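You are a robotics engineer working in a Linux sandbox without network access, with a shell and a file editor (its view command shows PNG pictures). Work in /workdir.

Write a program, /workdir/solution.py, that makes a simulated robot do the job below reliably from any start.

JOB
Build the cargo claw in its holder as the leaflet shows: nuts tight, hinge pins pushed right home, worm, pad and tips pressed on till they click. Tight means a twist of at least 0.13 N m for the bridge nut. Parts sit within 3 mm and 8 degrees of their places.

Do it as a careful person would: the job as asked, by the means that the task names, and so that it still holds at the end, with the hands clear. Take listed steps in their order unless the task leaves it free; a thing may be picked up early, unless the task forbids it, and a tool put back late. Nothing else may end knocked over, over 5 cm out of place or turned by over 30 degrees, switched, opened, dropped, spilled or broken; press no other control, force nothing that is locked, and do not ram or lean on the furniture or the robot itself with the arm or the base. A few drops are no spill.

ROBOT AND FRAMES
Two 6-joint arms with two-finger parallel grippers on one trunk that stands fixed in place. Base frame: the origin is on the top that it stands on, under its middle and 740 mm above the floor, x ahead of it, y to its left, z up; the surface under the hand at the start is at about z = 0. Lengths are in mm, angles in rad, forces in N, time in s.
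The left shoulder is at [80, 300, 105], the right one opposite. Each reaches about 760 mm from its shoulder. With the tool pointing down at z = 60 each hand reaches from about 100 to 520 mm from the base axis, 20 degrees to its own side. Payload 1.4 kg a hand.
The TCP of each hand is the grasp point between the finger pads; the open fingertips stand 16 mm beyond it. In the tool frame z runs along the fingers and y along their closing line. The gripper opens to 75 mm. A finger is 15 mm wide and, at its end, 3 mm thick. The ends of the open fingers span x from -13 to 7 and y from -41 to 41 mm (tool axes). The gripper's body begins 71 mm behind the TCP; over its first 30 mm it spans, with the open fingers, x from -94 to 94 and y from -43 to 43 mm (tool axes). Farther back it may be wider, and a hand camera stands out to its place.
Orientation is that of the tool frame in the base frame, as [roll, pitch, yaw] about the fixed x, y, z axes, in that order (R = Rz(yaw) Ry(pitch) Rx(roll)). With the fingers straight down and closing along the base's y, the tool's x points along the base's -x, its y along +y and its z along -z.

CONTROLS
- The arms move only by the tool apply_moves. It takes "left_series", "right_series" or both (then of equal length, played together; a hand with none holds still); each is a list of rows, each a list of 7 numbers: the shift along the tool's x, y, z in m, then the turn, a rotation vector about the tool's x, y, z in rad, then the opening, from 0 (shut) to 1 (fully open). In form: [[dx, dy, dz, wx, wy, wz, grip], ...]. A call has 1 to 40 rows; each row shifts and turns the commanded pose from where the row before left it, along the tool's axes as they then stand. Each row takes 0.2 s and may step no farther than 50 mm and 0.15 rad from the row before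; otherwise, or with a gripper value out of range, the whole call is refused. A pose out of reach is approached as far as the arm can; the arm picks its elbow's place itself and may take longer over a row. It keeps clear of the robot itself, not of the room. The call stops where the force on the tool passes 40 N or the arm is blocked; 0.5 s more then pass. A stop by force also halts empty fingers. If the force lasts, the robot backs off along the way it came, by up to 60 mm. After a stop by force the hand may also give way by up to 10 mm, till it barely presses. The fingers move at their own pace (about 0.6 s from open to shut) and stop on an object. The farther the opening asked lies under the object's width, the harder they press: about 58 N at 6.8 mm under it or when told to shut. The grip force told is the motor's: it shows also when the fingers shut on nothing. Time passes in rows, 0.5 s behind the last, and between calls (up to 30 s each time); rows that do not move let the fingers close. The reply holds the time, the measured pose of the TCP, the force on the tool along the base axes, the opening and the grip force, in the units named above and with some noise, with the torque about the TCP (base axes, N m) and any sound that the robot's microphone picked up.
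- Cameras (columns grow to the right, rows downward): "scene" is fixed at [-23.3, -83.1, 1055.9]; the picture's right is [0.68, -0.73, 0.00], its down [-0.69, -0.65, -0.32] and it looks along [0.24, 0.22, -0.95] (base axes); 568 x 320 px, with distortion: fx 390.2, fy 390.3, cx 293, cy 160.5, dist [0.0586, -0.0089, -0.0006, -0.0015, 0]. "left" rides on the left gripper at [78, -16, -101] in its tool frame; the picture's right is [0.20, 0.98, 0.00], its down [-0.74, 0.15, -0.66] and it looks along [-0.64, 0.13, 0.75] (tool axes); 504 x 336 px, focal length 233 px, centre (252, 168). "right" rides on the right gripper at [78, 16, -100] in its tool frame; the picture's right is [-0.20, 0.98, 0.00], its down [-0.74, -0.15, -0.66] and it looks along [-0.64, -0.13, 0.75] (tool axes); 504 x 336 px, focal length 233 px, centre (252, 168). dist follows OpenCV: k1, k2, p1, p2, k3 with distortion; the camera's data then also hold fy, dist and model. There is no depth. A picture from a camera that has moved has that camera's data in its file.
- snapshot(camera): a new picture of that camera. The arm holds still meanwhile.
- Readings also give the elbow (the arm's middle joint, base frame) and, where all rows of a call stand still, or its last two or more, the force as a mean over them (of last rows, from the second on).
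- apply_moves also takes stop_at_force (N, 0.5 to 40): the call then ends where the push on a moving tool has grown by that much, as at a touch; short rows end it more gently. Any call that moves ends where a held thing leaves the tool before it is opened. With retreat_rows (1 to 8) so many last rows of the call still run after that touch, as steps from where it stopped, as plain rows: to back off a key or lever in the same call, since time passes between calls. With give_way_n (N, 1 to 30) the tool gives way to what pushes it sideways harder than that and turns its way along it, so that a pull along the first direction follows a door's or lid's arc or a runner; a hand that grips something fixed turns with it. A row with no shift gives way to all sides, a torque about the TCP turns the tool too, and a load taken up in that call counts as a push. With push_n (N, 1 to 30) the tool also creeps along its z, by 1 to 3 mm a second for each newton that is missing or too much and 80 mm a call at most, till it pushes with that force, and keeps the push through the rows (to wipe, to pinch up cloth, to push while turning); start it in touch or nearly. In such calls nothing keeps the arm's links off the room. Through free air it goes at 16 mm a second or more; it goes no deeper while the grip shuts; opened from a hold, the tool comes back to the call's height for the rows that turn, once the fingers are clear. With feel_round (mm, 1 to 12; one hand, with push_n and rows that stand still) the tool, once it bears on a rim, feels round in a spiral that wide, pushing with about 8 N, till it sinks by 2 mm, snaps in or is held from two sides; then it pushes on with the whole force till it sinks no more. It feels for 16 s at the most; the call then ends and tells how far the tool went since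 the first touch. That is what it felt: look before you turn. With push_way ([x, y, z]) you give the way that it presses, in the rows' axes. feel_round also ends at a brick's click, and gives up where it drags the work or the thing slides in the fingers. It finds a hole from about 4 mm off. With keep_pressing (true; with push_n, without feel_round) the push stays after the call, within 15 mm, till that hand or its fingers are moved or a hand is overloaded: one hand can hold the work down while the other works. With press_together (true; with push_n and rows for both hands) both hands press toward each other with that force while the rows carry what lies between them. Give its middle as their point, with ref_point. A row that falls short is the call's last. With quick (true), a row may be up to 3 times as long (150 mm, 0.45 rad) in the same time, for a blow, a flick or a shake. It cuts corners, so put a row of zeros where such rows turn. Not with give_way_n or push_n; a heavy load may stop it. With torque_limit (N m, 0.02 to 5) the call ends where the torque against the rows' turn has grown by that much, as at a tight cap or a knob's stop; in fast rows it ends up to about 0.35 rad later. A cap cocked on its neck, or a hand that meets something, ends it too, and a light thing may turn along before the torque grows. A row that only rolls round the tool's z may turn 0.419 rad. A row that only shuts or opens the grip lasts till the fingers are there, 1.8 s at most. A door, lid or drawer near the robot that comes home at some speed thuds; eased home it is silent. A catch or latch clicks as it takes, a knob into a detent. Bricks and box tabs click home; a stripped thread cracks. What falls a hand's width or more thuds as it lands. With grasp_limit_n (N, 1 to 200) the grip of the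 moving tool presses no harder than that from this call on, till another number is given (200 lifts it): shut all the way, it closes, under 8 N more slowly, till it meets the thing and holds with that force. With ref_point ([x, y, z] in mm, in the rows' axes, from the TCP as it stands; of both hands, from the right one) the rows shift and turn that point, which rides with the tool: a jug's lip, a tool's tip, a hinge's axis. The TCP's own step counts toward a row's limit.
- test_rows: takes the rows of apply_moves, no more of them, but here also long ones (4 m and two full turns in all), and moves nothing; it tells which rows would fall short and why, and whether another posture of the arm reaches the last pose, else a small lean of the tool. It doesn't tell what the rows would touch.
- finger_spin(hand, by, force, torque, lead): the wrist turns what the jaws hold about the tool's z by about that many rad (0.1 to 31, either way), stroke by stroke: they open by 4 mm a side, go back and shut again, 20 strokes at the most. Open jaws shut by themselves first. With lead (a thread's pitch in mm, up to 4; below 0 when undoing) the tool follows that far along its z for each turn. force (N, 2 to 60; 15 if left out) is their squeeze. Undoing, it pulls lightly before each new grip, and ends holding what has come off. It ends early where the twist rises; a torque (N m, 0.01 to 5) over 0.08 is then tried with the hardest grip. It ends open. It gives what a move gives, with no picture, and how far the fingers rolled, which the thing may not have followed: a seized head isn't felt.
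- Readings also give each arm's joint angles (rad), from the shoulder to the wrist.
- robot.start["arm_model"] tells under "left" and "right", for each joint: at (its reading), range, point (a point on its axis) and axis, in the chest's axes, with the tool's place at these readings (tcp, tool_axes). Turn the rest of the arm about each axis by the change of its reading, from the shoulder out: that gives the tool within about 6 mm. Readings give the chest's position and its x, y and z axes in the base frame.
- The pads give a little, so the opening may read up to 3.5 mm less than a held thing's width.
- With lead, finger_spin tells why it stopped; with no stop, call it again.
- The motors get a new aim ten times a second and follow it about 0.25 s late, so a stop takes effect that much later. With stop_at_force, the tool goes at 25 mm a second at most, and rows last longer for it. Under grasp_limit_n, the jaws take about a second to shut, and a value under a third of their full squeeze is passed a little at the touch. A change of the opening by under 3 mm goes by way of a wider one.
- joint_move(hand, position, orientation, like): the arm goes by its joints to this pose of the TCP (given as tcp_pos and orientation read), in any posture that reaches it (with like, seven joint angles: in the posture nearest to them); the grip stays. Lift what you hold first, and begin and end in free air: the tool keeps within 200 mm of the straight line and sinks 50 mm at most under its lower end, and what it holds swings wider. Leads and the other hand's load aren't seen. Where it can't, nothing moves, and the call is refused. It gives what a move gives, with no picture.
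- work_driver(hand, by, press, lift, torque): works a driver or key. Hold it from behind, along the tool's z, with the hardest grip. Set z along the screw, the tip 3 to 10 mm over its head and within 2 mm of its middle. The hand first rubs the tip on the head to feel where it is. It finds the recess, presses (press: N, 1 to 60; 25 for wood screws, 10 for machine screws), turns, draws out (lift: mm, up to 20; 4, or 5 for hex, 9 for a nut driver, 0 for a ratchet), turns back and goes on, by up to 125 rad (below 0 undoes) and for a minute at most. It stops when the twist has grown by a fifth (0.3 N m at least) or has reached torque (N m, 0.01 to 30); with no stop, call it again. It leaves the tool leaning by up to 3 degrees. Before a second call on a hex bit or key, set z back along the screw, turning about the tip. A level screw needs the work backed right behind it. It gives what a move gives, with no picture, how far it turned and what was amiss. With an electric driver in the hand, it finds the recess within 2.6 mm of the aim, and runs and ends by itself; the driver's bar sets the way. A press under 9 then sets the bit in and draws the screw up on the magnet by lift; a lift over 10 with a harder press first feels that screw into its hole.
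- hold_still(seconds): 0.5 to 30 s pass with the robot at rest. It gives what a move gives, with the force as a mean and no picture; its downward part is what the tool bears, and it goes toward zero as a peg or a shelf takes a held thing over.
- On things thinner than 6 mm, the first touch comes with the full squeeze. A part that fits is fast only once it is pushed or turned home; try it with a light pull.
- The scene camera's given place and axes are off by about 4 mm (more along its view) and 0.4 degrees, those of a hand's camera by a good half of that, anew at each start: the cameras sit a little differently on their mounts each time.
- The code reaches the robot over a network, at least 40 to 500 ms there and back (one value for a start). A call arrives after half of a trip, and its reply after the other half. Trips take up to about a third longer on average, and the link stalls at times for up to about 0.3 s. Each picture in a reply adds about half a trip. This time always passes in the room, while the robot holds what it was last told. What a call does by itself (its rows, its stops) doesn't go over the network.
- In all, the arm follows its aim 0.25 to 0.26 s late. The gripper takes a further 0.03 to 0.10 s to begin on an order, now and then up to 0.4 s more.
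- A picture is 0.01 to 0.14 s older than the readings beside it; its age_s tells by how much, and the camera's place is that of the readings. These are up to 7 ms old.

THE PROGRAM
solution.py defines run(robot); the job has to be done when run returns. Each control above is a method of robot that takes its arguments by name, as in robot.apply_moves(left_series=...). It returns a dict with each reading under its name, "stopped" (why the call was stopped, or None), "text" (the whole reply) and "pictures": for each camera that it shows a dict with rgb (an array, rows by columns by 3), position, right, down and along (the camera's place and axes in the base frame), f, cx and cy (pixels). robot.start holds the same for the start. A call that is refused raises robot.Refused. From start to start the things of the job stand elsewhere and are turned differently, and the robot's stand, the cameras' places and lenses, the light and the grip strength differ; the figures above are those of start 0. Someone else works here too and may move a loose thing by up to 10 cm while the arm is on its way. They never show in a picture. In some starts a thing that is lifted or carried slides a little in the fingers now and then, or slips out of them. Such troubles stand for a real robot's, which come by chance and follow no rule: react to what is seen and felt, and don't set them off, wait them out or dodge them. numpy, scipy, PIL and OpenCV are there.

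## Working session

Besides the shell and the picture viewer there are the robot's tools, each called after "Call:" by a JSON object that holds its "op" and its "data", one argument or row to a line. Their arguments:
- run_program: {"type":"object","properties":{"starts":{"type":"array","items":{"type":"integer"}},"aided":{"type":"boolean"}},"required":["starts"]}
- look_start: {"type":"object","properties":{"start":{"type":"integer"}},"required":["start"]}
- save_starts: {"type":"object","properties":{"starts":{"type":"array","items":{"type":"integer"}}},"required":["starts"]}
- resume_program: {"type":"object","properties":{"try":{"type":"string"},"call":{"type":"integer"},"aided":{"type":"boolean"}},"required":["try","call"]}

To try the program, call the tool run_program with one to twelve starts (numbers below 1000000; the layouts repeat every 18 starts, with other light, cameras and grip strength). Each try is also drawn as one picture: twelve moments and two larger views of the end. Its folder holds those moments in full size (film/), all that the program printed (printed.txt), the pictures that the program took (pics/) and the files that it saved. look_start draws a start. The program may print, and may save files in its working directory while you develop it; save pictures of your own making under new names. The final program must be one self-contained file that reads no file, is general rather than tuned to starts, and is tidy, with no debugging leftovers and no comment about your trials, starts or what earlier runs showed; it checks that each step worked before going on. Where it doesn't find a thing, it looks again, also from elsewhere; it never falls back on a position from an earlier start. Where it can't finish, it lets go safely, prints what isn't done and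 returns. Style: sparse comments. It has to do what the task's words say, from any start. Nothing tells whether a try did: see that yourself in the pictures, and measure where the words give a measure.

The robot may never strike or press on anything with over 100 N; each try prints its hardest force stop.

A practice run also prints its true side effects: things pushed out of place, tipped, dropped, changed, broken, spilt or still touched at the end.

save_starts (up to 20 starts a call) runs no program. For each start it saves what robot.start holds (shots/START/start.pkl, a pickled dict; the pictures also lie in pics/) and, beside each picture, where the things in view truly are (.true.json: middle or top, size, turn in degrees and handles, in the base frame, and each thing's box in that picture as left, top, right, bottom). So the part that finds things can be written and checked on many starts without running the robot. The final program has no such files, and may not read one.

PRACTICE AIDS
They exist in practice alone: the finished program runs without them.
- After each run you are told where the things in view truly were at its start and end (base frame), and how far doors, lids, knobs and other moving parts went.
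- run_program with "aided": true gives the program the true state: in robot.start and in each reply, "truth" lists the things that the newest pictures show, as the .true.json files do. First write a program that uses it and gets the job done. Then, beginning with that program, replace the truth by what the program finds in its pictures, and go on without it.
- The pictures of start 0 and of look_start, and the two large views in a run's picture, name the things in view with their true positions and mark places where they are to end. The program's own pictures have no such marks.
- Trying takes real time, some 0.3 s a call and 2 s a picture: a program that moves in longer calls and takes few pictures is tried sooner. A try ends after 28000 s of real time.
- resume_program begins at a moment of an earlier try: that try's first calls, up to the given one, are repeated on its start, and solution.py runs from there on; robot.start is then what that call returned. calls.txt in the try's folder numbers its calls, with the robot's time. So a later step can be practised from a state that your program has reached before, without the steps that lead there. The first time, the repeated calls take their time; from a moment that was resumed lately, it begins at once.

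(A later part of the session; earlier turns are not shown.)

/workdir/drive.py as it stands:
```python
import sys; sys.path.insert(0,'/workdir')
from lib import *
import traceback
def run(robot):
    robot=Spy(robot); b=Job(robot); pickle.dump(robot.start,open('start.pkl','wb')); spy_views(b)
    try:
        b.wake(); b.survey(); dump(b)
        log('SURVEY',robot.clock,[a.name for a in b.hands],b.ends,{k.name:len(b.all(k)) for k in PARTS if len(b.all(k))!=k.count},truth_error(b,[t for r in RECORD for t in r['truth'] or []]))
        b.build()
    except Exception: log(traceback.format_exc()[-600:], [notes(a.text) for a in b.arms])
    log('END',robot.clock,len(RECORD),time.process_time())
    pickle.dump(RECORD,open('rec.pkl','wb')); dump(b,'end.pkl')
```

```bash
cd /workdir && wc -l src/*.py lib.py drive.py fake.py && cat src/a_math.py src/b_solid.py
```

```text
   113 src/a_math.py
   171 src/b_solid.py
   193 src/c_fit.py
   407 src/d_arm.py
   132 src/e_parts.py
   252 src/f_world.py
    77 src/g_space.py
   168 src/h_bench.py
   150 src/i_plan.py
   317 src/j_hand.py
   182 src/k_job.py
   146 lib.py
    12 drive.py
    43 fake.py
  2363 total
import itertools
import re
from collections import namedtuple
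from functools import cached_property

import cv2
import numpy as np
from numpy.linalg import inv, norm
from scipy.sparse.csgraph import dijkstra
from scipy.spatial import ConvexHull
from scipy.spatial.transform import Rotation

cv2.setNumThreads(1)
rad = np.radians
UP = np.array([0.0, 0.0, 1.0])


# ---------------------------------------------------------------- frames

def skew(v):
    return np.array([[0, -v[2], v[1]], [v[2], 0, -v[0]], [-v[1], v[0], 0]], float)


def rot(v):
    t = norm(v)
    if t < 1e-12:
        return np.eye(3)
    K = skew(np.asarray(v) / t)
    return np.eye(3) + np.sin(t) * K + (1 - np.cos(t)) * K @ K


def rotvec(R):
    w = np.array([R[2, 1] - R[1, 2], R[0, 2] - R[2, 0], R[1, 0] - R[0, 1]]) / 2
    s, c = norm(w), (R[0, 0] + R[1, 1] + R[2, 2] - 1) / 2
    if c < -0.95:
        return Rotation.from_matrix(R).as_rotvec()
    return w if s < 1e-9 else w * np.arctan2(s, c) / s


def frame(R, p=(0, 0, 0)):
    T = np.zeros(np.broadcast_shapes(np.shape(R)[:-2], np.shape(p)[:-1]) + (4, 4))
    T[..., :3, :3], T[..., :3, 3], T[..., 3, 3] = R, p, 1
    return T


def shift(x=0, y=0, z=0):
    return frame(np.eye(3), (x, y, z))


def spin(axis, a):
    """Rotations about a coordinate axis, for one angle or many."""
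    R, i, j = np.zeros(np.shape(a) + (3, 3)), (axis + 1) % 3, (axis + 2) % 3
    R[..., axis, axis] = 1
    R[..., i, i] = R[..., j, j] = np.cos(a)
    R[..., j, i], R[..., i, j] = np.sin(a), -np.sin(a)
    return R


def turn_x(deg):
    return frame(spin(0, rad(deg)))


def turn_y(deg):
    return frame(spin(1, rad(deg)))


def turn_z(deg):
    return frame(spin(2, rad(deg)))


def moved(T, d):
    return frame(T[..., :3, :3], T[..., :3, 3] + d)


def apply(T, X):
    X = np.asarray(X, float)
    return X @ np.swapaxes(T[..., :3, :3], -1, -2) + (T[..., :3, 3] if X.ndim == 1 else T[..., None, :3, 3])


def twist(x):
    return frame(rot(x[3:]), x[:3])


def untwist(T):
    return np.concatenate([T[:3, 3], rotvec(T[:3, :3])])


def adjoint(T):
    A = np.zeros((6, 6))
    A[:3, :3] = A[3:, 3:] = T[:3, :3]
    A[:3, 3:] = skew(T[:3, 3]) @ T[:3, :3]
    return A


def spread(mm, deg):
    """Covariance of a pose from its spreads along and about its own axes."""
    return np.diag(np.r_[np.ones(3) * mm, rad(np.ones(3) * deg)] ** 2)


def yaw_of(T):
    return np.degrees(np.arctan2(T[1, 0], T[0, 0]))


def wrap(deg, period=360):
    return (deg + period / 2) % period - period / 2


def unit(v):
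    return np.asarray(v, float) / max(norm(v), 1e-12)


def angle(a, b):
    return np.degrees(np.arccos(np.clip(unit(a) @ unit(b), -1, 1)))
# ---------------------------------------------------------------- shapes made of convex solids

# Mean and spread of each tint in log brightness, red over blue and green over both, with the table as reference.
TINTS = {
    "table": ((4.92, -0.24, 0.024), (0.17, 0.035, 0.015)), "dark": ((4.05, -0.12, 0), (0.33, 0.08, 0.04)),
    "light": ((5.15, -0.04, 0.01), (0.25, 0.06, 0.02)), "blue": ((4.5, -0.95, -0.02), (0.4, 0.28, 0.07)),
    "purple": ((4.25, -0.43, -0.33), (0.3, 0.12, 0.13)), "red": ((4.4, 0.8, -0.35), (0.25, 0.25, 0.08)),
    "orange": ((4.55, 1.2, 0.12), (0.4, 0.35, 0.1)), "brass": ((4.65, 0.55, 0.07), (0.35, 0.13, 0.05)),
    "wood": ((4.75, 0.3, 0.06), (0.2, 0.08, 0.025)), "other": ((4.6, 0.3, 0.3), (0.6, 0.9, 0.5)),
}
# Typical colour of each material, whether its brightness can be relied on, and the tints that it may show.
MATERIALS = {
    "table": ((118, 138, 153), 1, "table"), "plate": ((165, 163, 163), 0, "light"), "grey": ((72, 73, 76), 1, "dark"),
    "black": ((42, 42, 43), 1, "dark"), "hole": ((22, 22, 24), 1, "dark blue brass"), "jaw": ((48, 48, 48), 1, "dark"),
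    "steel": ((170, 172, 175), 0, "light table"), "post": ((95, 98, 103), 0, "dark light"),
    "brass": ((130, 100, 50), 0, "brass wood"), "red": ((140, 38, 32), 1, "red"),
    "orange": ((170, 82, 14), 1, "orange"), "blue": ((45, 85, 160), 1, "blue"),
    "purple": ((75, 35, 115), 1, "purple"), "cream": ((160, 155, 140), 0, "light"),
    "white": ((160, 159, 153), 0, "light"), "wood": ((140, 112, 75), 0, "wood brass"),
    "bright": ((215, 215, 215), 1, "light"), "mirror": ((130, 145, 158), 0, "table light dark"),
}
MATERIAL = {name: k for k, name in enumerate(MATERIALS)}
CHANNELS = np.array([[1 / 3, 1 / 3, 1 / 3], [0.6, 0, -0.6], [-0.35, 0.7, -0.35]], np.float32)
COLOUR = np.array([colour for colour, _, _ in MATERIALS.values()]) @ CHANNELS.T
STEADY = np.array([steady for _, steady, _ in MATERIALS.values()], bool)


def tint_set(names):
    return np.array([tint in names.split() for tint in TINTS])


SHOWS = np.array([tint_set(names) for _, _, names in MATERIALS.values()])


def loft(*layers):
    """Vertices of a convex solid from (outline, height) layers."""
    return np.vstack([np.c_[outline, np.full(len(outline), z)] for outline, z in layers])


def circle(r, x=0, y=0, n=24):
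    a = np.arange(n) * 2 * np.pi / n
    return np.c_[x + 1.003 * r * np.cos(a), y + 1.003 * r * np.sin(a)]


def rect(x0, x1, y0, y1, r=0):
    if not r:
        return np.array([[x0, y0], [x1, y0], [x1, y1], [x0, y1]], float)
    corners = ((x1 - r, y1 - r), (x0 + r, y1 - r), (x0 + r, y0 + r), (x1 - r, y0 + r))
    return np.array([[x + r * np.cos(a), y + r * np.sin(a)] for k, (x, y) in enumerate(corners)
                     for a in rad(90 * k + np.linspace(0, 90, 5))])


def box(x0, x1, y0, y1, z0, z1, r=0):
    return loft((rect(x0, x1, y0, y1, r), z0), (rect(x0, x1, y0, y1, r), z1))


def rod(r, z0, z1, x=0, y=0):
    return loft((circle(r, x, y), z0), (circle(r, x, y), z1))


def slab(outline, y0, y1):
    """An outline in the x-z plane, drawn out along y."""
    return loft((np.array(outline, float), y0), (np.array(outline, float), y1))[:, [0, 2, 1]]


def placed(T, solids):
    return [(apply(T, V), material) for V, material in solids]


class Shape:
    """A union of convex solids, with the edges that a camera can see of it."""

    def __init__(self, solids):
        self.solids = solids
        self.V = np.vstack([V for V, _ in solids])
        self.material = np.array([MATERIAL[m] for _, m in solids])
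        planes, ends, normals, owner, first = [], [], [], [], 0
        for k, (V, _) in enumerate(solids):
            hull = ConvexHull(V)
            eq = hull.equations
            planes.append(eq[np.unique(eq.round(4) + 0.0, axis=0, return_index=True)[1]])
            for a, b in zip(*np.nonzero(hull.neighbors > np.arange(len(eq))[:, None])):
                pair = eq[[a, hull.neighbors[a, b]], :3]
                if pair[0] @ pair[1] < 0.99999:
                    ends.append(np.delete(hull.simplices[a], b) + first)
                    normals.append(pair)
                    owner.append(k)
            first += len(V)
        self.ends, self.normals, self.owner = np.array(ends), np.array(normals), np.array(owner)
        self.sharp = (self.normals[:, 0] * self.normals[:, 1]).sum(1) < 0.88
        self.count = np.array([len(p) for p in planes])
        self.first = np.cumsum(self.count) - self.count
        self.planes = np.vstack(planes)
        self.low = np.array([V.min(0) for V, _ in solids])
        self.high = np.array([V.max(0) for V, _ in solids])
        self.middle = (self.low + self.high) / 2
        self.radius = norm(self.high - self.low, axis=1) / 2

    def _faces_of(self, body):
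        n = self.count[body]
        starts = np.cumsum(n) - n
        return np.arange(n.sum()) + np.repeat(self.first[body] - starts, n), n, starts

    def cast(self, T, rays):
        """Depth, solid and normal of the first hits of camera rays; T places the shape in the camera."""
        eye, D = -T[:3, :3].T @ T[:3, 3], rays @ T[:3, :3]
        C = self.middle - eye
        reach = np.sqrt(np.maximum((C * C).sum(1) - self.radius ** 2, 0))
        reach[reach == 0] = -np.inf
        ray, body = np.nonzero((D / norm(D, axis=1)[:, None]) @ C.T > reach)
        depth, solid, normal = np.full(len(D), np.inf), np.zeros(len(D), int), np.zeros((len(D), 3))
        if not len(ray):
            return depth, solid, normal
        face, n, starts = self._faces_of(body)
        slope = np.einsum("ij,ij->i", self.planes[face, :3], np.repeat(D[ray], n, axis=0)) + 1e-12
        t = -(self.planes[:, :3] @ eye + self.planes[:, 3])[face] / slope
        enter = np.where(slope < 0, t, -np.inf)
        near = np.maximum.reduceat(enter, starts)
        far = np.minimum.reduceat(np.where(slope > 0, t, np.inf), starts)
        entry = np.maximum.reduceat(np.where(enter == np.repeat(near, n), face, 0), starts)
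        hit = np.flatnonzero((near < far) & (near > 5))
        hit = hit[np.argsort(-near[hit])]
        depth[ray[hit]], solid[ray[hit]] = near[hit], body[hit]
        normal[ray[hit]] = self.planes[entry[hit], :3] @ T[:3, :3].T
        return depth, solid, normal

    def distance(self, X, limit=20.0):
        """Least signed distance of points from the shape (never overestimated), up to limit."""
        X = X[((X > self.low.min(0) - limit) & (X < self.high.max(0) + limit)).all(1)]
        outside = np.maximum(np.maximum(self.low - X[:, None], X[:, None] - self.high), 0)
        outside = np.sqrt((outside * outside).sum(2))
        point, body = np.nonzero(outside < limit)
        if not len(point):
            return limit
        face, n, starts = self._faces_of(body)
        d = np.einsum("ij,ij->i", self.planes[face, :3], np.repeat(X[point], n, axis=0)) + self.planes[face, 3]
        d = np.maximum.reduceat(d, starts)
        return min(limit, np.where(d > 0, np.maximum(d, outside[point, body]), d).min())

    def edge_points(self, T, focal, step):
        """Edge numbers and fractions of points about step pixels apart on edges that face the camera."""
        eye = -T[:3, :3].T @ T[:3, 3]
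        A, B = self.V[self.ends[:, 0]], self.V[self.ends[:, 1]]
        front = np.einsum("ekj,ej->ek", self.normals, eye - A) > 0
        edge = np.flatnonzero((front[:, 0] != front[:, 1]) | (front[:, 0] & self.sharp))
        view = (A[edge] + B[edge]) / 2 - eye
        length = focal * norm(np.cross(B[edge] - A[edge], view), axis=1) / (view * view).sum(1)
        n = np.floor(np.minimum(length / step, 200) + edge * 0.618 % 1).astype(int)
        k = np.arange(n.sum()) - np.repeat(np.cumsum(n) - n, n)
        return np.repeat(edge, n), (k + 0.5) / np.repeat(n, n)


def lathe(*layers, x=0, y=0):
    """A convex body of revolution from (radius, height) pairs."""
    return loft(*[(circle(r, x, y), z) for r, z in layers])


def square(half):
    return rect(-half, half, -half, half)


def surface(solids, step):
    """Points about step apart on the surfaces of solids."""
    points = [V for V, _ in solids]
    for V, _ in solids:
        for a, b, c in V[ConvexHull(V).simplices]:
            n = int(1.5 * max(norm(a - b), norm(b - c), norm(c - a)) / step) + 1
            i, j = np.triu_indices(n + 1)
            points.append(a + np.outer(i / n, b - a) + np.outer(1 - j / n, c - a))
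    X = np.vstack(points)
    return X[np.unique(np.round(X / step), axis=0, return_index=True)[1]]
```

```bash
cd /workdir && cat src/c_fit.py src/d_arm.py
```

```text
# ---------------------------------------------------------------- fitting shapes to pictures

class Picture:
    """One picture of a hand camera, with its colour gradients."""

    def __init__(self, data):
        self.rgb = np.asarray(data["rgb"], np.uint8)
        self.f = float(data["f"])
        self.centre = np.array([data["cx"], data["cy"]], float) - 0.5
        self.size = np.array(self.rgb.shape[1::-1])
        self.smooth = cv2.GaussianBlur(self.rgb.astype(np.float32) @ CHANNELS.T, (0, 0), 0.6)
        gain = (110 / (cv2.blur(self.smooth[..., 0], (9, 9)) + 30))[..., None] ** 0.6 / 32
        self.gx = cv2.Scharr(self.smooth, -1, 1, 0) * gain
        self.gy = cv2.Scharr(self.smooth, -1, 0, 1) * gain
        self.floor = max(1.2, 1.6 * float(np.median(norm(self.gx[::3, ::3], axis=2))))

    def project(self, X):
        return self.f * X[..., :2] / np.maximum(X[..., 2:], 1e-3) + self.centre

    def rays(self, uv):
        return np.concatenate([(uv - self.centre) / self.f, np.ones(np.shape(uv)[:-1] + (1,))], -1)

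    def inside(self, uv, margin=3):
        return ((uv > margin) & (uv < self.size - 1 - margin)).all(-1)

    @cached_property
    def direction_maps(self):
        """Evidence of an edge across each of eight directions."""
        xx, xy, yy = (np.einsum("ijk,ijk->ij", *pair) for pair in itertools.combinations_with_replacement((self.gx, self.gy), 2))
        turns = np.arange(8, dtype=np.float32) * np.float32(np.pi / 4)
        across = [np.sqrt(abs(xx + yy + (xx - yy) * np.cos(a) + 2 * xy * np.sin(a)) / 2) for a in turns]
        excess = [np.maximum(across[k] - across[k - 4] - 0.5 * self.floor, 0) for k in range(8)]
        return [cv2.GaussianBlur(s / (s + 5), (0, 0), 1.0) for s in excess]

    @cached_property
    def tints(self):
        """The tint number of each pixel. The table is the bluest of the large light areas."""
        rgb = cv2.GaussianBlur(self.rgb.astype(np.float32), (0, 0), 0.7)
        sample = rgb[::4, ::4][rgb[::4, ::4, 1] > min(75, rgb[::4, ::4, 1].mean())] + 1
        warmth = np.log(sample[:, 0] / sample[:, 2])
        mode = np.percentile(warmth, 8, method="nearest")
        for _ in range(3):
            near = abs(warmth - mode) < 0.05
            mode = warmth[near].mean()
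        rgb *= np.float32(MATERIALS["table"][0] / np.median(sample[near], axis=0))
        r, g, b = cv2.split(np.log(rgb + 12))
        traits = (r + g + b) / 3, r - b, g - (r + b) / 2
        return np.argmin([np.log(1 + sum(((t - m) / s) ** 2 for t, m, s in zip(traits, mean, sd)) / 5)
                          + float(np.log(sd).sum()) / 4 for mean, sd in TINTS.values()], axis=0)

    def window(self, X, most=900):
        """An even grid of pixels over some points and their surroundings."""
        uv = self.project(X)
        rim = 4 + 0.1 * np.ptp(uv, axis=0).max()
        low, high = (np.clip(end, 0, self.size).astype(int) for end in (uv.min(0) - rim, uv.max(0) + rim + 1))
        step = int(np.sqrt(np.prod(high - low) / most)) + 1
        return np.moveaxis(np.mgrid[low[0]:high[0]:step, low[1]:high[1]:step], 0, -1)


def grown(mask, by):
    """A mask widened by so many pixels, or narrowed if by is below zero."""
    change = cv2.dilate if by > 0 else cv2.erode
    return change(mask.astype(np.uint8), np.ones((2 * abs(by) + 1,) * 2, np.uint8)) > 0


def first_hits(items, rays):
    """Depth, item number, solid, material and normal of what camera rays meet among (shape, pose) items."""
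    n = len(rays)
    depth, item, solid = np.full(n, np.inf), np.full(n, -1), np.zeros(n, int)
    material, normal = np.zeros(n, int), np.zeros((n, 3))
    for k, (shape, T) in enumerate(items):
        d, s, nrm = shape.cast(T, rays)
        m = d < depth
        depth[m], item[m], solid[m], material[m], normal[m] = d[m], k, s[m], shape.material[s[m]], nrm[m]
    return depth, item, solid, material, normal


class Outline:
    """The visible edge points of a shape at a pose, and the edges that the picture has near them."""

    def __init__(self, pic, shape, T, others=(), step=2.5):
        self.pic = pic
        edge, t = shape.edge_points(T, pic.f, step)
        A, B = shape.V[shape.ends[edge, 0]], shape.V[shape.ends[edge, 1]]
        X = A + (B - A) * t[:, None]
        P = apply(T, X)
        uv = pic.project(P)
        d = pic.project(apply(T, X + (B - A) * 0.01)) - uv
        n = np.c_[-d[:, 1], d[:, 0]] / (norm(d, axis=1)[:, None] + 1e-12)
        keep = np.flatnonzero(pic.inside(uv) & (P[:, 2] > 20))
        edge, t, X, P, uv, n = (a[keep] for a in (edge, t, X, P, uv, n))
        hits = first_hits([(shape, T), *others], pic.rays(np.vstack([uv - 0.5 * n, uv + 0.5 * n])))
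        depth, item, solid, material, normal = (a.reshape(2, len(uv), *a.shape[1:]) for a in hits)
        z = P[:, 2]
        own = (item == 0) & (solid == shape.owner[edge]) & (depth < z * 1.04)
        hidden = ((depth < z * 0.985) & ~own).any(0)
        depth = np.minimum(depth, 1e4)
        crease = (normal[0] * normal[1]).sum(1) < 0.85
        differs = material[0] != material[1]
        seen = own.any(0) & ~hidden & (differs | crease | (abs(depth[0] - depth[1]) > 0.05 * z))
        self.edge, self.t, self.X, self.uv, self.n = (a[seen] for a in (edge, t, X, uv, n))
        material = material[:, seen]
        self.rim = (item[0] != item[1])[seen]
        self.weight = np.where(differs[seen], 1.0, 0.6)
        self.change = COLOUR[material[1]] - COLOUR[material[0]]
        sure = np.where(STEADY[material].all(0), 25, 75)
        self.change[abs(self.change[:, 0]) < sure, 0] = 0
        self.change[norm(self.change, axis=1) < 18] = 0

    def __len__(self):
        return len(self.X)

    def best_shifts(self, reach, count=1):
        """Whole-pixel shifts that lay the outline best on the picture's edges, with their scores."""
        maps, total = self.pic.direction_maps, np.zeros((2 * reach + 1,) * 2, np.float32)
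        maps = [cv2.copyMakeBorder(m, *[reach] * 4, cv2.BORDER_CONSTANT, value=0.1) for m in maps]
        way = np.round(np.arctan2(self.n[:, 1], self.n[:, 0]) * 8 / np.pi).astype(int) % 8
        for (u, v), k, w in zip(np.round(self.uv).astype(int), way, self.weight):
            total += np.float32(w) * maps[k][v:v + 2 * reach + 1, u:u + 2 * reach + 1]
        peaks = np.argwhere(total >= cv2.dilate(total, np.ones((7, 7), np.uint8)))
        peaks = peaks[np.argsort(-total[peaks[:, 0], peaks[:, 1]])[:count]]
        return [(np.array([u, v]) - reach, total[v, u] / self.weight.sum()) for v, u in peaks]

    def search(self, reach):
        """Finds the edge candidates along each normal."""
        pic, s = self.pic, np.arange(-reach, reach + 0.1, 0.5)
        at = (self.uv[:, None] + self.n[:, None] * s[None, :, None]).astype(np.float32)
        gx, gy = (cv2.remap(g, at, None, cv2.INTER_CUBIC, borderMode=cv2.BORDER_CONSTANT) for g in (pic.gx, pic.gy))
        nx, ny = self.n[:, :1, None], self.n[:, 1:, None]
        g = gx * nx + gy * ny
        size, stray = norm(g, axis=2), norm(gy * nx - gx * ny, axis=2)
        e = self.change / (norm(self.change, axis=1)[:, None] + 1e-9)
        g[self.change[:, 0] == 0, :, 0] *= 0.25
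        agree = np.einsum("ijk,ik->ij", g, e) / (norm(g, axis=2) + 1e-9)
        gate = np.where(self.change.any(1)[:, None], np.clip((agree + 0.3) / 0.7, 0.03, 1), 1)
        left, mid, right = size[:, :-2], size[:, 1:-1], size[:, 2:]
        strength = np.maximum(mid - 0.8 * stray[:, 1:-1] - 0.7 * pic.floor, 0)
        strength = strength / (strength + 4) * gate[:, 1:-1] * ((mid >= left) & (mid > right))
        offset = s[1:-1] + 0.25 * (left - right) / np.minimum(left - 2 * mid + right, -1e-6)
        top = np.argsort(-strength, axis=1)[:, :4]
        self.strength = np.take_along_axis(strength, top, 1)
        self.offset = np.clip(np.take_along_axis(offset, top, 1), -reach, reach)

    def match(self, T, sigma):
        """Residuals, their weights and their derivatives by a twist of the shape."""
        P = apply(T, self.X)
        gap = self.offset - ((self.pic.project(P) - self.uv) * self.n).sum(1)[:, None]
        like = self.strength * np.exp(-0.5 * (gap / sigma) ** 2)
        share = like / (like.sum(1)[:, None] + 0.12)
        w = share.sum(1)
        residual = (share * gap).sum(1) / (w + 1e-9)
        g = np.c_[self.n, -(self.n * P[:, :2]).sum(1) / P[:, 2]] * (self.pic.f / P[:, 2:]) @ T[:3, :3]
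        return residual, w * self.weight, np.c_[g, np.cross(self.X, g)]


class Fit:
    """A shape's pose in the camera, refined from a prior (T0, cov) by the picture's edges."""

    def __init__(self, pic, shape, T0, cov, others=(), start=None, rounds=(3.0, 1.5), step=2.5, noise=0.8):
        prior = inv(cov)
        self.T = T0 if start is None else start
        self.score, self.count, self.info, self.surprise = 0.0, 0, np.zeros((6, 6)), 0.0
        for wide in rounds:
            line = self.line = Outline(pic, shape, self.T, others, step)
            if len(line) < 6:
                self.score = 0.0
                return
            line.search(2 * wide + 1)
            for sigma in np.geomspace(wide, max(0.7, wide / 2.5), 6):
                r, w, J = line.match(self.T, sigma)
                self.info = J.T @ (J * w[:, None]) / noise ** 2
                pull = J.T @ (w * r) / noise ** 2 - prior @ untwist(inv(T0) @ self.T)
                self.T = self.T @ twist(np.linalg.solve(self.info + prior, pull))
            self.residual, self.w, _ = line.match(self.T, 0.7)
            self.score, self.count = self.w.sum() / line.weight.sum(), len(line)
        off = untwist(inv(T0) @ self.T)
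        self.surprise = float(np.sqrt(off @ prior @ off))
        self.cov = inv(self.info + prior)


def search_fit(pic, shape, T0, cov, others=(), reach=20, tries=2, step=2.5):
    """Like Fit, but first slides the outline over the picture by up to reach pixels."""
    line = Outline(pic, shape, T0, others, 1.6 * step)
    if len(line) < 6:
        return Fit(pic, shape, T0, cov, others, step=step)
    line.search(2)
    J = line.match(T0, 1)[2]
    gain = np.linalg.solve(J.T @ J + inv(cov), J.T @ line.n)
    fits, shifts = [], line.best_shifts(int(reach), tries)
    for d, score in shifts:
        if score > 0.8 * shifts[0][1]:
            fits.append(Fit(pic, shape, T0, cov, others, T0 @ twist(gain @ d), (4.0, 2.5, 1.3), step))
    return max(fits, key=lambda f: f.score - 0.01 * f.surprise)
# ---------------------------------------------------------------- the arms

class Setback(Exception):
    """A step went wrong in a way that a fresh look and another try may mend."""


class Belief:
    """Mean and covariance of all the small unknowns: the arms' errors and the poses of things."""

    def __init__(self):
        self.x, self.P = np.zeros(0), np.zeros((0, 0))

    def add(self, mean, sd):
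        first = len(self.x)
        self.x = np.r_[self.x, np.ones(6) * mean]
        self.P = np.pad(self.P, (0, 6))
        self.P[first:, first:] = np.diag((np.ones(6) * sd) ** 2)
        return slice(first, first + 6)

    def reset(self, block, cov):
        self.x[block] = self.P[block] = self.P[:, block] = 0
        self.P[block, block] = cov

    def fade(self, block, keep, sd):
        self.x[block] *= keep
        self.P[block] *= keep
        self.P[:, block] *= keep
        self.P[block, block] += np.diag(sd ** 2) * (1 - keep ** 2)

    def loosen(self, block, cov):
        self.P[block, block] += cov

    def tie(self, block, H):
        """Adds H @ x to a block."""
        F = np.eye(len(self.x))
        F[block] += H
        self.x, self.P = F @ self.x, F @ self.P @ F.T

    def learn(self, h, change, sd):
        """Takes in one reading, which puts h @ x higher by change."""
        gain = self.P @ h / (h @ self.P @ h + sd ** 2)
        self.x += gain * change
        self.P -= np.outer(gain, h @ self.P)

    def absorb(self, H, before, change, after):
        """Takes in that H @ x has moved by change and its covariance has shrunk from before to after."""
        K = np.linalg.solve(before, H @ self.P).T
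        self.x += K @ change
        self.P -= K @ (before - after) @ K.T
        self.P = (self.P + self.P.T) / 2


class Linkage:
    """An arm's kinematics. Its angles are heading, shoulder, elbow, wrist pitch, wrist tilt and roll."""

    def __init__(self, model, chest):
        real = [i for i, (low, high) in enumerate(model["range"]) if high > low]
        at, span, P, A = (np.array(model[k], float)[real] for k in ("at", "range", "point", "axis"))
        P += chest
        tool = frame(Rotation.from_matrix(np.array(model["tool_axes"]).T).as_matrix(), np.add(model["tcp"], chest))
        wrist = P[5] + unit(A[5]) * ((P[4] - P[5]) @ unit(A[5]))
        ahead = np.cross(A[1], UP)
        self.base = P[0] * [1, 1, 0]
        plane = (np.array([P[1], P[2], P[3], wrist]) - self.base) @ np.array([ahead, UP]).T
        self.shoulder, self.lengths = plane[0], norm(np.diff(plane, axis=0), axis=1)
        self.wrist = apply(inv(tool), wrist)
        now = self.solve(tool)
        signs = np.sign((self.chain(now)[2] * A).sum(1))
        self.limits = np.sort(now[:, None] + signs[:, None] * (span - at[:, None]))
        self.limits[2, 0] = 0.12

    def points(self, q):
        """Shoulder, elbow, wrist pitch joint and wrist, for one set of angles or many."""
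        pitch = np.cumsum(q[..., 1:4], axis=-1)
        steps = np.stack([np.sin(pitch), np.cos(pitch)], -1) * self.lengths[:, None]
        r, z = np.moveaxis(self.shoulder + np.cumsum(np.insert(steps, 0, 0, axis=-2), axis=-2), -1, 0)
        return self.base + np.stack([r * np.cos(q[..., :1]), r * np.sin(q[..., :1]), z], -1)

    def pose(self, q):
        R = spin(2, q[..., 0]) @ spin(1, q[..., 1:4].sum(-1)) @ spin(0, q[..., 4]) @ spin(2, q[..., 5])
        return frame(R, self.points(q)[..., 3, :] - R @ self.wrist)

    def chain(self, q):
        """The tool's pose, and a point and the axis of each joint."""
        T, P, M = self.pose(q), self.points(q), spin(2, q[0]) @ spin(1, q[1:4].sum())
        return T, np.vstack([self.base, P, P[3]]), np.array([UP, M[:, 1], M[:, 1], M[:, 1], M[:, 0], T[:3, 2]])

    def solve(self, T):
        """Angles for one or many tool poses; nan where the arm is too short."""
        R = T[..., :3, :3]
        W = T[..., :3, 3] + R @ self.wrist - self.base
        heading = np.arctan2(W[..., 1], W[..., 0])
        c, s = np.cos(heading)[..., None], np.sin(heading)[..., None]
        ahead, side = c * R[..., 0, :] + s * R[..., 1, :], c * R[..., 1, :] - s * R[..., 0, :]
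        pitch = np.arctan2(ahead[..., 2], R[..., 2, 2]) % (2 * np.pi)
        r = np.hypot(W[..., 0], W[..., 1]) - self.shoulder[0] - self.lengths[2] * np.sin(pitch)
        z = W[..., 2] - self.shoulder[1] - self.lengths[2] * np.cos(pitch)
        a, b = self.lengths[:2]
        bend = (r * r + z * z - a * a - b * b) / (2 * a * b)
        elbow = np.arccos(np.where(abs(bend) < 1, bend, np.nan))
        shoulder = np.arctan2(r, z) - np.arctan2(b * np.sin(elbow), a + b * np.cos(elbow))
< truncated lines 295-326 >
...000
    FLEX = np.array([1, 1.35, 2, 6, 14, 10]) / 1000
    FRICTION = np.array([[5.5, 4.5, 18, 13, 11, 10], [4.7, 8.5, 10, 13, 10, 9]]) / 1000
    FRICTION_PER_LOAD = np.array([[0, 2.3, 0, 0, 0, 0], [0, 1.2, 0, 0, 0, 0]]) / 1000
    SCATTER = np.array([1.5, 2.4, 2.6, 1.9, 1.6, 2]) / 1000
    JITTER = 0.0007
    HOME = shift(338, 0, 115) @ turn_y(180)
    STIFFNESS = np.array([80, 80, 80, 10, 10, 10])
    WIDEST = 75.0

    def __init__(self, robot, name, belief):
        self.robot, self.name, self.belief = robot, name, belief
        self.link = Linkage(robot.start["arm_model"][name], np.array(robot.start["chest position"], float))
        self.offset = belief.add(np.array([0, 0, 10, 14, 0, 0]) / 1000, np.array([25, 12, 15, 30, 32, 30]) / 1000)
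        self.play = belief.add(np.array([-3, -1, -0.5, -1.5, -2, -3]) / 1000, np.array([1, 0.7, 0.7, 1.5, 1.5, 2]) / 1000)
        self.sag = belief.add(np.array([0, 0.3, 0, 6, 14, 0]) / 1000, np.array([0, 0.7, 0.9, 2, 4, 0]) / 1000)
        self.drift, self.flex, self.strain = belief.add(0, self.DRIFT), belief.add(0, self.FLEX / 2), np.zeros(6)
        self.jitter = belief.add(0, self.JITTER)
        self.stand = belief.add(0, np.array([1, 1, 1.5, 0.004, 0.005, 0.001]))
        self.mount = belief.add(0, np.array([1.8, 1.8, 3, 0.005, 0.005, 0.005]))
        self.way, self.q, self.held = np.zeros(6), self.link.solve(moved(self.HOME, self.link.base)), None
        # The readings are zeroed at the home pose: there the joints' errors leave the TCP in place.
        T, G = self.place()
        G[:, self.stand] = G[:, self.drift] = G[:, self.jitter] = 0
        belief.tie(self.stand, np.vstack([skew(T[:3, 3]) @ G[3:] - G[:3], 0 * G[3:]]))
        self.q, self.trim = None, np.zeros((2, 6))
        self.read(robot.start)
        self.aim, self.opening, self.clicks, self.refuge = self.q.copy(), self.width, 0, None
        self.lens = inv(self.link.pose(self.q)) @ camera_pose(robot.start["pictures"][name])

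    def read(self, reply):
        get = lambda key: np.array(reply[f"{self.name}_{key}"], float)
        self.note(frame(Rotation.from_euler("xyz", get("orientation")).as_matrix(), get("tcp_pos")))
        self.width, self.force, self.moment = float(get("grip_width")), get("contact_force"), get("moment")
        self.squeeze, self.clock = float(get("finger_force")), reply["clock"]
        strain = self.jacobian(self.tool()[:3, 3]).T @ np.r_[self.force / 1000, self.moment] * np.clip(norm(self.force) / 1.5 - 1.6, 0, 1)
        self.belief.fade(self.flex, np.exp(-norm(strain - self.strain)), self.FLEX / 2)
        self.strain = strain

    def note(self, T):
        q = self.link.solve(T)
        if self.q is not None:
            self.way = np.clip(self.way + (q - self.q) * (abs(q - self.q) > 0.002) / 0.004, -1, 1)
            self.belief.fade(self.drift, np.exp(-norm(q - self.q) / 0.5), self.DRIFT)
            self.belief.fade(self.jitter, np.exp(-norm(q - self.q) / 0.001), np.full(6, self.JITTER))
        self.q = q

    def bend(self, q):
        """How far the links stand from the readings q when the tool touches nothing."""
        x = self.belief.x
        return x[self.offset] + x[self.drift] + x[self.jitter] + x[self.play] * self.way + x[self.sag] * self.link.load(q)

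    def true_angles(self):
        return self.q + self.bend(self.q) + (self.FLEX + self.belief.x[self.flex]) * self.strain

    def footing(self):
        return shift(*self.link.base) @ twist(self.belief.x[self.stand]) @ shift(*-self.link.base)

    def tool(self, q=None):
        return self.footing() @ self.link.pose(self.true_angles() if q is None else q + self.bend(q))

    def joints_for(self, T):
        """The readings at which the tool truly has the pose, or the poses, T."""
        q = self.link.solve(inv(self.footing()) @ T)
        return q - self.bend(q)

    def lens_pose(self):
        return self.lens @ twist(self.belief.x[self.mount])

    def place(self):
        """The tool's pose, and its world twist per change of the belief."""
        T, P, A = self.link.chain(self.true_angles())
        J, G = np.vstack([np.cross(P, A).T, A.T]), np.zeros((6, len(self.belief.x)))
        G[:, self.offset] = G[:, self.drift] = G[:, self.jitter] = J
        G[:, self.play], G[:, self.sag] = J * self.way, J * self.link.load(self.q)
        G[:, self.flex] = J * self.strain
        G[:, self.stand] = adjoint(shift(*self.link.base))
        return self.footing() @ T, G

    def camera(self):
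        T, G = self.place()
        C = T @ self.lens_pose()
        G[:, self.mount] = adjoint(C)
        return C, G

    def jacobian(self, point):
        """Shift of a point that rides with the tool, and turn of the tool, per turn of each joint."""
        _, P, A = self.link.chain(self.true_angles())
        return np.vstack([np.cross(A, apply(inv(self.footing()), point) - P).T, A.T])

    def hear(self, reply):
        self.clicks += bool(re.search("heard:.*(snap|click)", reply.get("text", "")))
        if notes(reply.get("text", "")): log("    NOTE", self.name, notes(reply["text"]))  #dev
        return reply

    def snapshot(self):
        data = self.hear(self.robot.snapshot(camera=self.name))["pictures"][self.name]
        T = camera_pose(data) @ inv(self.lens)
        since = untwist(inv(self.link.pose(self.q)) @ T)
        if norm(since[:3]) > 1.3 or norm(since[3:]) > 0.005:
            log("    crept", since * [1, 1, 1, 1000, 1000, 1000])  #dev
            self.note(T)
        return Picture(data)

    def play_rows(self, rows, **options):
        reply = self.hear(self.robot.apply_moves(**{self.name + "_series": rows}, **options))
        self.read(reply)
        return not reply["stopped"] and "out of reach" not in reply["text"]

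    def sync(self):
        """Makes the commanded pose known again, by setting it to where the arm stands."""
        self.aim, T = self.within_limits(self.q), self.link.pose(self.within_limits(self.q))
        try:
            self.read(self.hear(self.robot.joint_move(hand=self.name, position=T[:3, 3].tolist(),
                                                      orientation=Rotation.from_matrix(T[:3, :3]).as_euler("xyz").tolist())))
        except self.robot.Refused:
            log("    SYNC refused")  #dev
            pass

    def rows(self, aims, opening):
        poses = self.link.pose(np.array([self.aim, *aims]))
        steps = [untwist(inv(a) @ b) for a, b in zip(poses, poses[1:])]
        return [[*(s[:3] / 1000).tolist(), *s[3:].tolist(), float(np.clip(opening / self.WIDEST, 0, 1))] for s in steps]

    def spaced(self, aims):
        """The aims, with more between them where a row would be too long."""
        out = []
        for a, b in zip([self.aim, *aims], aims):
            step = untwist(inv(self.link.pose(a)) @ self.link.pose(b))
            n = int(max(norm(step[:3]) / 44, norm(step[3:]) / 0.147)) + 1
            out += [a + (b - a) * k / n for k in range(1, n + 1)]
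        return out

    def send(self, aims, opening=None, **options):
        """Plays commanded angles as rows. Tells whether all of them ran."""
        self.opening = self.opening if opening is None else opening
        aims = self.spaced(aims)
        for first in range(0, len(aims), 40):
            part = aims[first:first + 40]
            if not self.play_rows(self.rows(part, self.opening), **options):
                self.sync()
                return False
            self.aim = part[-1]
        return True

    def admits(self, T):
        """Whether the robot's own guard lets the tool come down to T, with some room for the aim's lead."""
        q = self.within_limits(self.joints_for(moved(T, 13 * unit((self.link.base - T[:3, 3]) * [1, 1, 0]))))
        above = np.r_[q[0], -0.2, 1.1, 1.6, q[4:]]
        rows = self.rows([*np.linspace(self.aim, above, 7)[1:], *np.linspace(above, q, 7)[1:]], self.opening)
        short = re.search(r"fall short: row ([\d, ]+)", self.robot.test_rows(**{self.name + "_series": rows})["text"])
        return not short or str(len(rows)) not in re.findall(r"\d+", short[1])

    def lead(self, change, q):
        """How far the aim must run ahead, against friction, for the joints to move by change at the angles q."""
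        back, forth = (self.FRICTION[k] + self.trim[k] + self.FRICTION_PER_LOAD[k] * self.link.load(q) for k in (0, 1))
        return np.where(change > 0, forth, back) * np.tanh(change / 0.002)

    def within_limits(self, q):
        return np.clip(q, self.link.limits[:, 0] + 0.004, self.link.limits[:, 1] - 0.004)

    def resample(self, path, speed):
        """Angles along a path from here, one a row, at about speed mm/s and easing out."""
        dense = [self.q]
        for q in path:
            n = int(abs(q - dense[-1]).max() / 0.04) + 1
            dense += list(dense[-1] + (q - dense[-1]) * np.arange(1, n + 1)[:, None] / n)
        poses = self.link.pose(np.array(dense))
        steps = [untwist(inv(a) @ b) for a, b in zip(poses, poses[1:])]
        time = np.cumsum([0] + [max(norm(s[:3]) / speed, norm(s[3:]) / min(0.62, speed / 150)) + 1e-6 for s in steps])
        n = int(time[-1] / 0.2 + 0.8) + 1
        pace = np.minimum(np.minimum(np.arange(1, n + 1), np.arange(n, 0, -1)) / 1.7, 1)
        at = np.cumsum(pace) / pace.sum() * time[-1]
        return np.array([np.interp(at, time, joint) for joint in np.transpose(dense)]).T

    def follow(self, path, speed=190, opening=None, rest=1):
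        """Moves through a list of angles, as they will be read."""
        path = self.resample(path, speed)
        aims = list(self.within_limits(path + self.lead(np.diff(np.vstack([self.q, path]), axis=0), path)))
        if not self.send(aims + aims[-1:] * rest, opening):
            return False
        if rest and norm(self.force) < 2.5 and abs(self.aim - self.q).max() > 0.055:
            log("    DESYNC", (self.aim - self.q) * 1000, self.force)  #dev
            self.sync()
        return True

    def line(self, goal, start=None):
        """Angles along a straight line to a true tool pose."""
        start = self.tool() if start is None else start
        step = untwist(inv(start) @ goal)
        n = int(norm(step[:3]) / 15 + norm(step[3:]) / 0.1) + 1
        return self.joints_for(np.array([start @ twist(step * k / n) for k in range(1, n + 1)]))

    def wait(self, rows=1, opening=None):
        return self.send([self.aim] * rows, opening)

    def shut(self, newtons=200):
        self.opening = 0
        self.play_rows(self.rows([self.aim] * 2, 0), grasp_limit_n=newtons)

    def strain_for(self, q, force, point, torque=0):
        """How far the aim must lie past the angles q for a point that rides with the tool to bear on something."""
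        T, P, A = self.link.chain(q)
        return (np.cross(A, apply(T, point) - P) @ force / 1000 + A @ UP * torque) * (1 / self.STIFFNESS + self.FLEX)

    def push(self, force, point, rows=3):
        """Presses with a force at a point that rides with the tool and bears on something."""
        q = self.joints_for(self.tool())
        change = self.strain_for(q, force, point)
        aim = self.within_limits(q + change + self.lead(change / 10, q))
        return self.send([self.aim + (aim - self.aim) * k / rows for k in range(1, rows + 1)] + [aim])

    def sweep(self, poses, force, point, **options):
        """Goes through true tool poses, one a row, while pressing with a force."""
        Q = self.joints_for(poses)
        aims = Q + self.lead(np.diff(np.vstack([self.q, Q]), axis=0), Q) + [self.strain_for(q, force, point) for q in Q]
        return self.send([*self.within_limits(aims), self.within_limits(aims[-1])], **options)

    def relax(self):
        """Takes the load off the tool."""
        q = self.joints_for(self.tool())
        aim = self.within_limits(q + 0.5 * self.lead(q - self.q, q))
        return self.send([(self.aim + aim) / 2, aim])

    def error(self, goal, point):
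        """The shift of a point that rides with the tool, and the turn, that lead to a tool pose."""
        T = self.tool()
        return np.r_[apply(goal, point) - apply(T, point), rotvec(goal[:3, :3] @ T[:3, :3].T)]

    def choose(self, goal, point, weight):
        """The turns toward a tool pose of those joints that will get there most exactly."""
        error, J = weight @ self.error(goal, point), weight @ self.jacobian(apply(self.tool(), point))
        scatter, best = (J * J).sum(0) * self.SCATTER ** 2, (np.inf, None)
        for chosen in itertools.product((0, 1), repeat=6):
            part = J * chosen
            change = np.linalg.solve(part.T @ part + 25 * np.eye(6), part.T @ error)
            cost = norm(error - J @ change) ** 2 + 0.8 * scatter @ chosen
            if any(chosen) and cost < best[0] and self.link.room(self.q + change) > 0.005:
                best = cost, change
        if best[1] is None:
            raise Setback("the arm cannot get there")
        return best[1]

    def creep(self, change, preload=0):
        """Turns some joints slowly. The others are held, against as much of a preload as their friction bears."""
        start = self.joints_for(self.tool())
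        held = np.clip(preload, 0.6 * self.lead(-np.ones(6), start), 0.6 * self.lead(np.ones(6), start))
        lead, n = np.where(change == 0, held, self.lead(np.sign(change), start)), 2 + int(abs(change).max() / 0.02)
        aims = [start + 0.7 * lead] + [start + lead + change * min(k / n, 1) for k in range(1, n + 2)]
        if not self.send(list(self.within_limits(np.array(aims)))):
            raise Setback("the arm cannot get there")
        return self.q - start

    def nudge(self, goal, point, weight):
        """One correction toward a tool pose; what it falls short by tells of the joints' friction."""
        change, free = self.choose(goal, point, weight), norm(self.force) < 3
        went = self.creep(change)
        if free and norm(self.force) < 3:
            self.trim[(change > 0) * 1, range(6)] += 0.4 * np.clip((change - went) * np.sign(change), -0.005, 0.005)
            self.trim = np.clip(0.98 * self.trim, -0.003, 0.006)
        log("      nudge", (change * 1000).round(1), (went * 1000).round(1))  #dev

    def settle(self, goal, point, weight, tries=3):
        for _ in range(tries):
            if norm(weight @ self.error(goal, point)) > 1:
                self.nudge(goal, point, weight)

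    def advance(self, way, point, mm):
        """Moves a point that rides with the tool a short way, by few joints. Returns how far it went."""
        T = self.tool()
        change = self.choose(moved(T, 3 * way), point, leeway(way, 0.5, 0.5, 1.5, 1.5))
        change *= mm / max(way @ self.jacobian(apply(T, point))[:3] @ change, 1.5)
        went = self.creep(change, self.strain_for(self.q, 3 * way, point))
        log("      advance", (change * 1000).round(1), (went * 1000).round(1))  #dev
        return way @ (apply(self.tool(), point) - apply(T, point))
```

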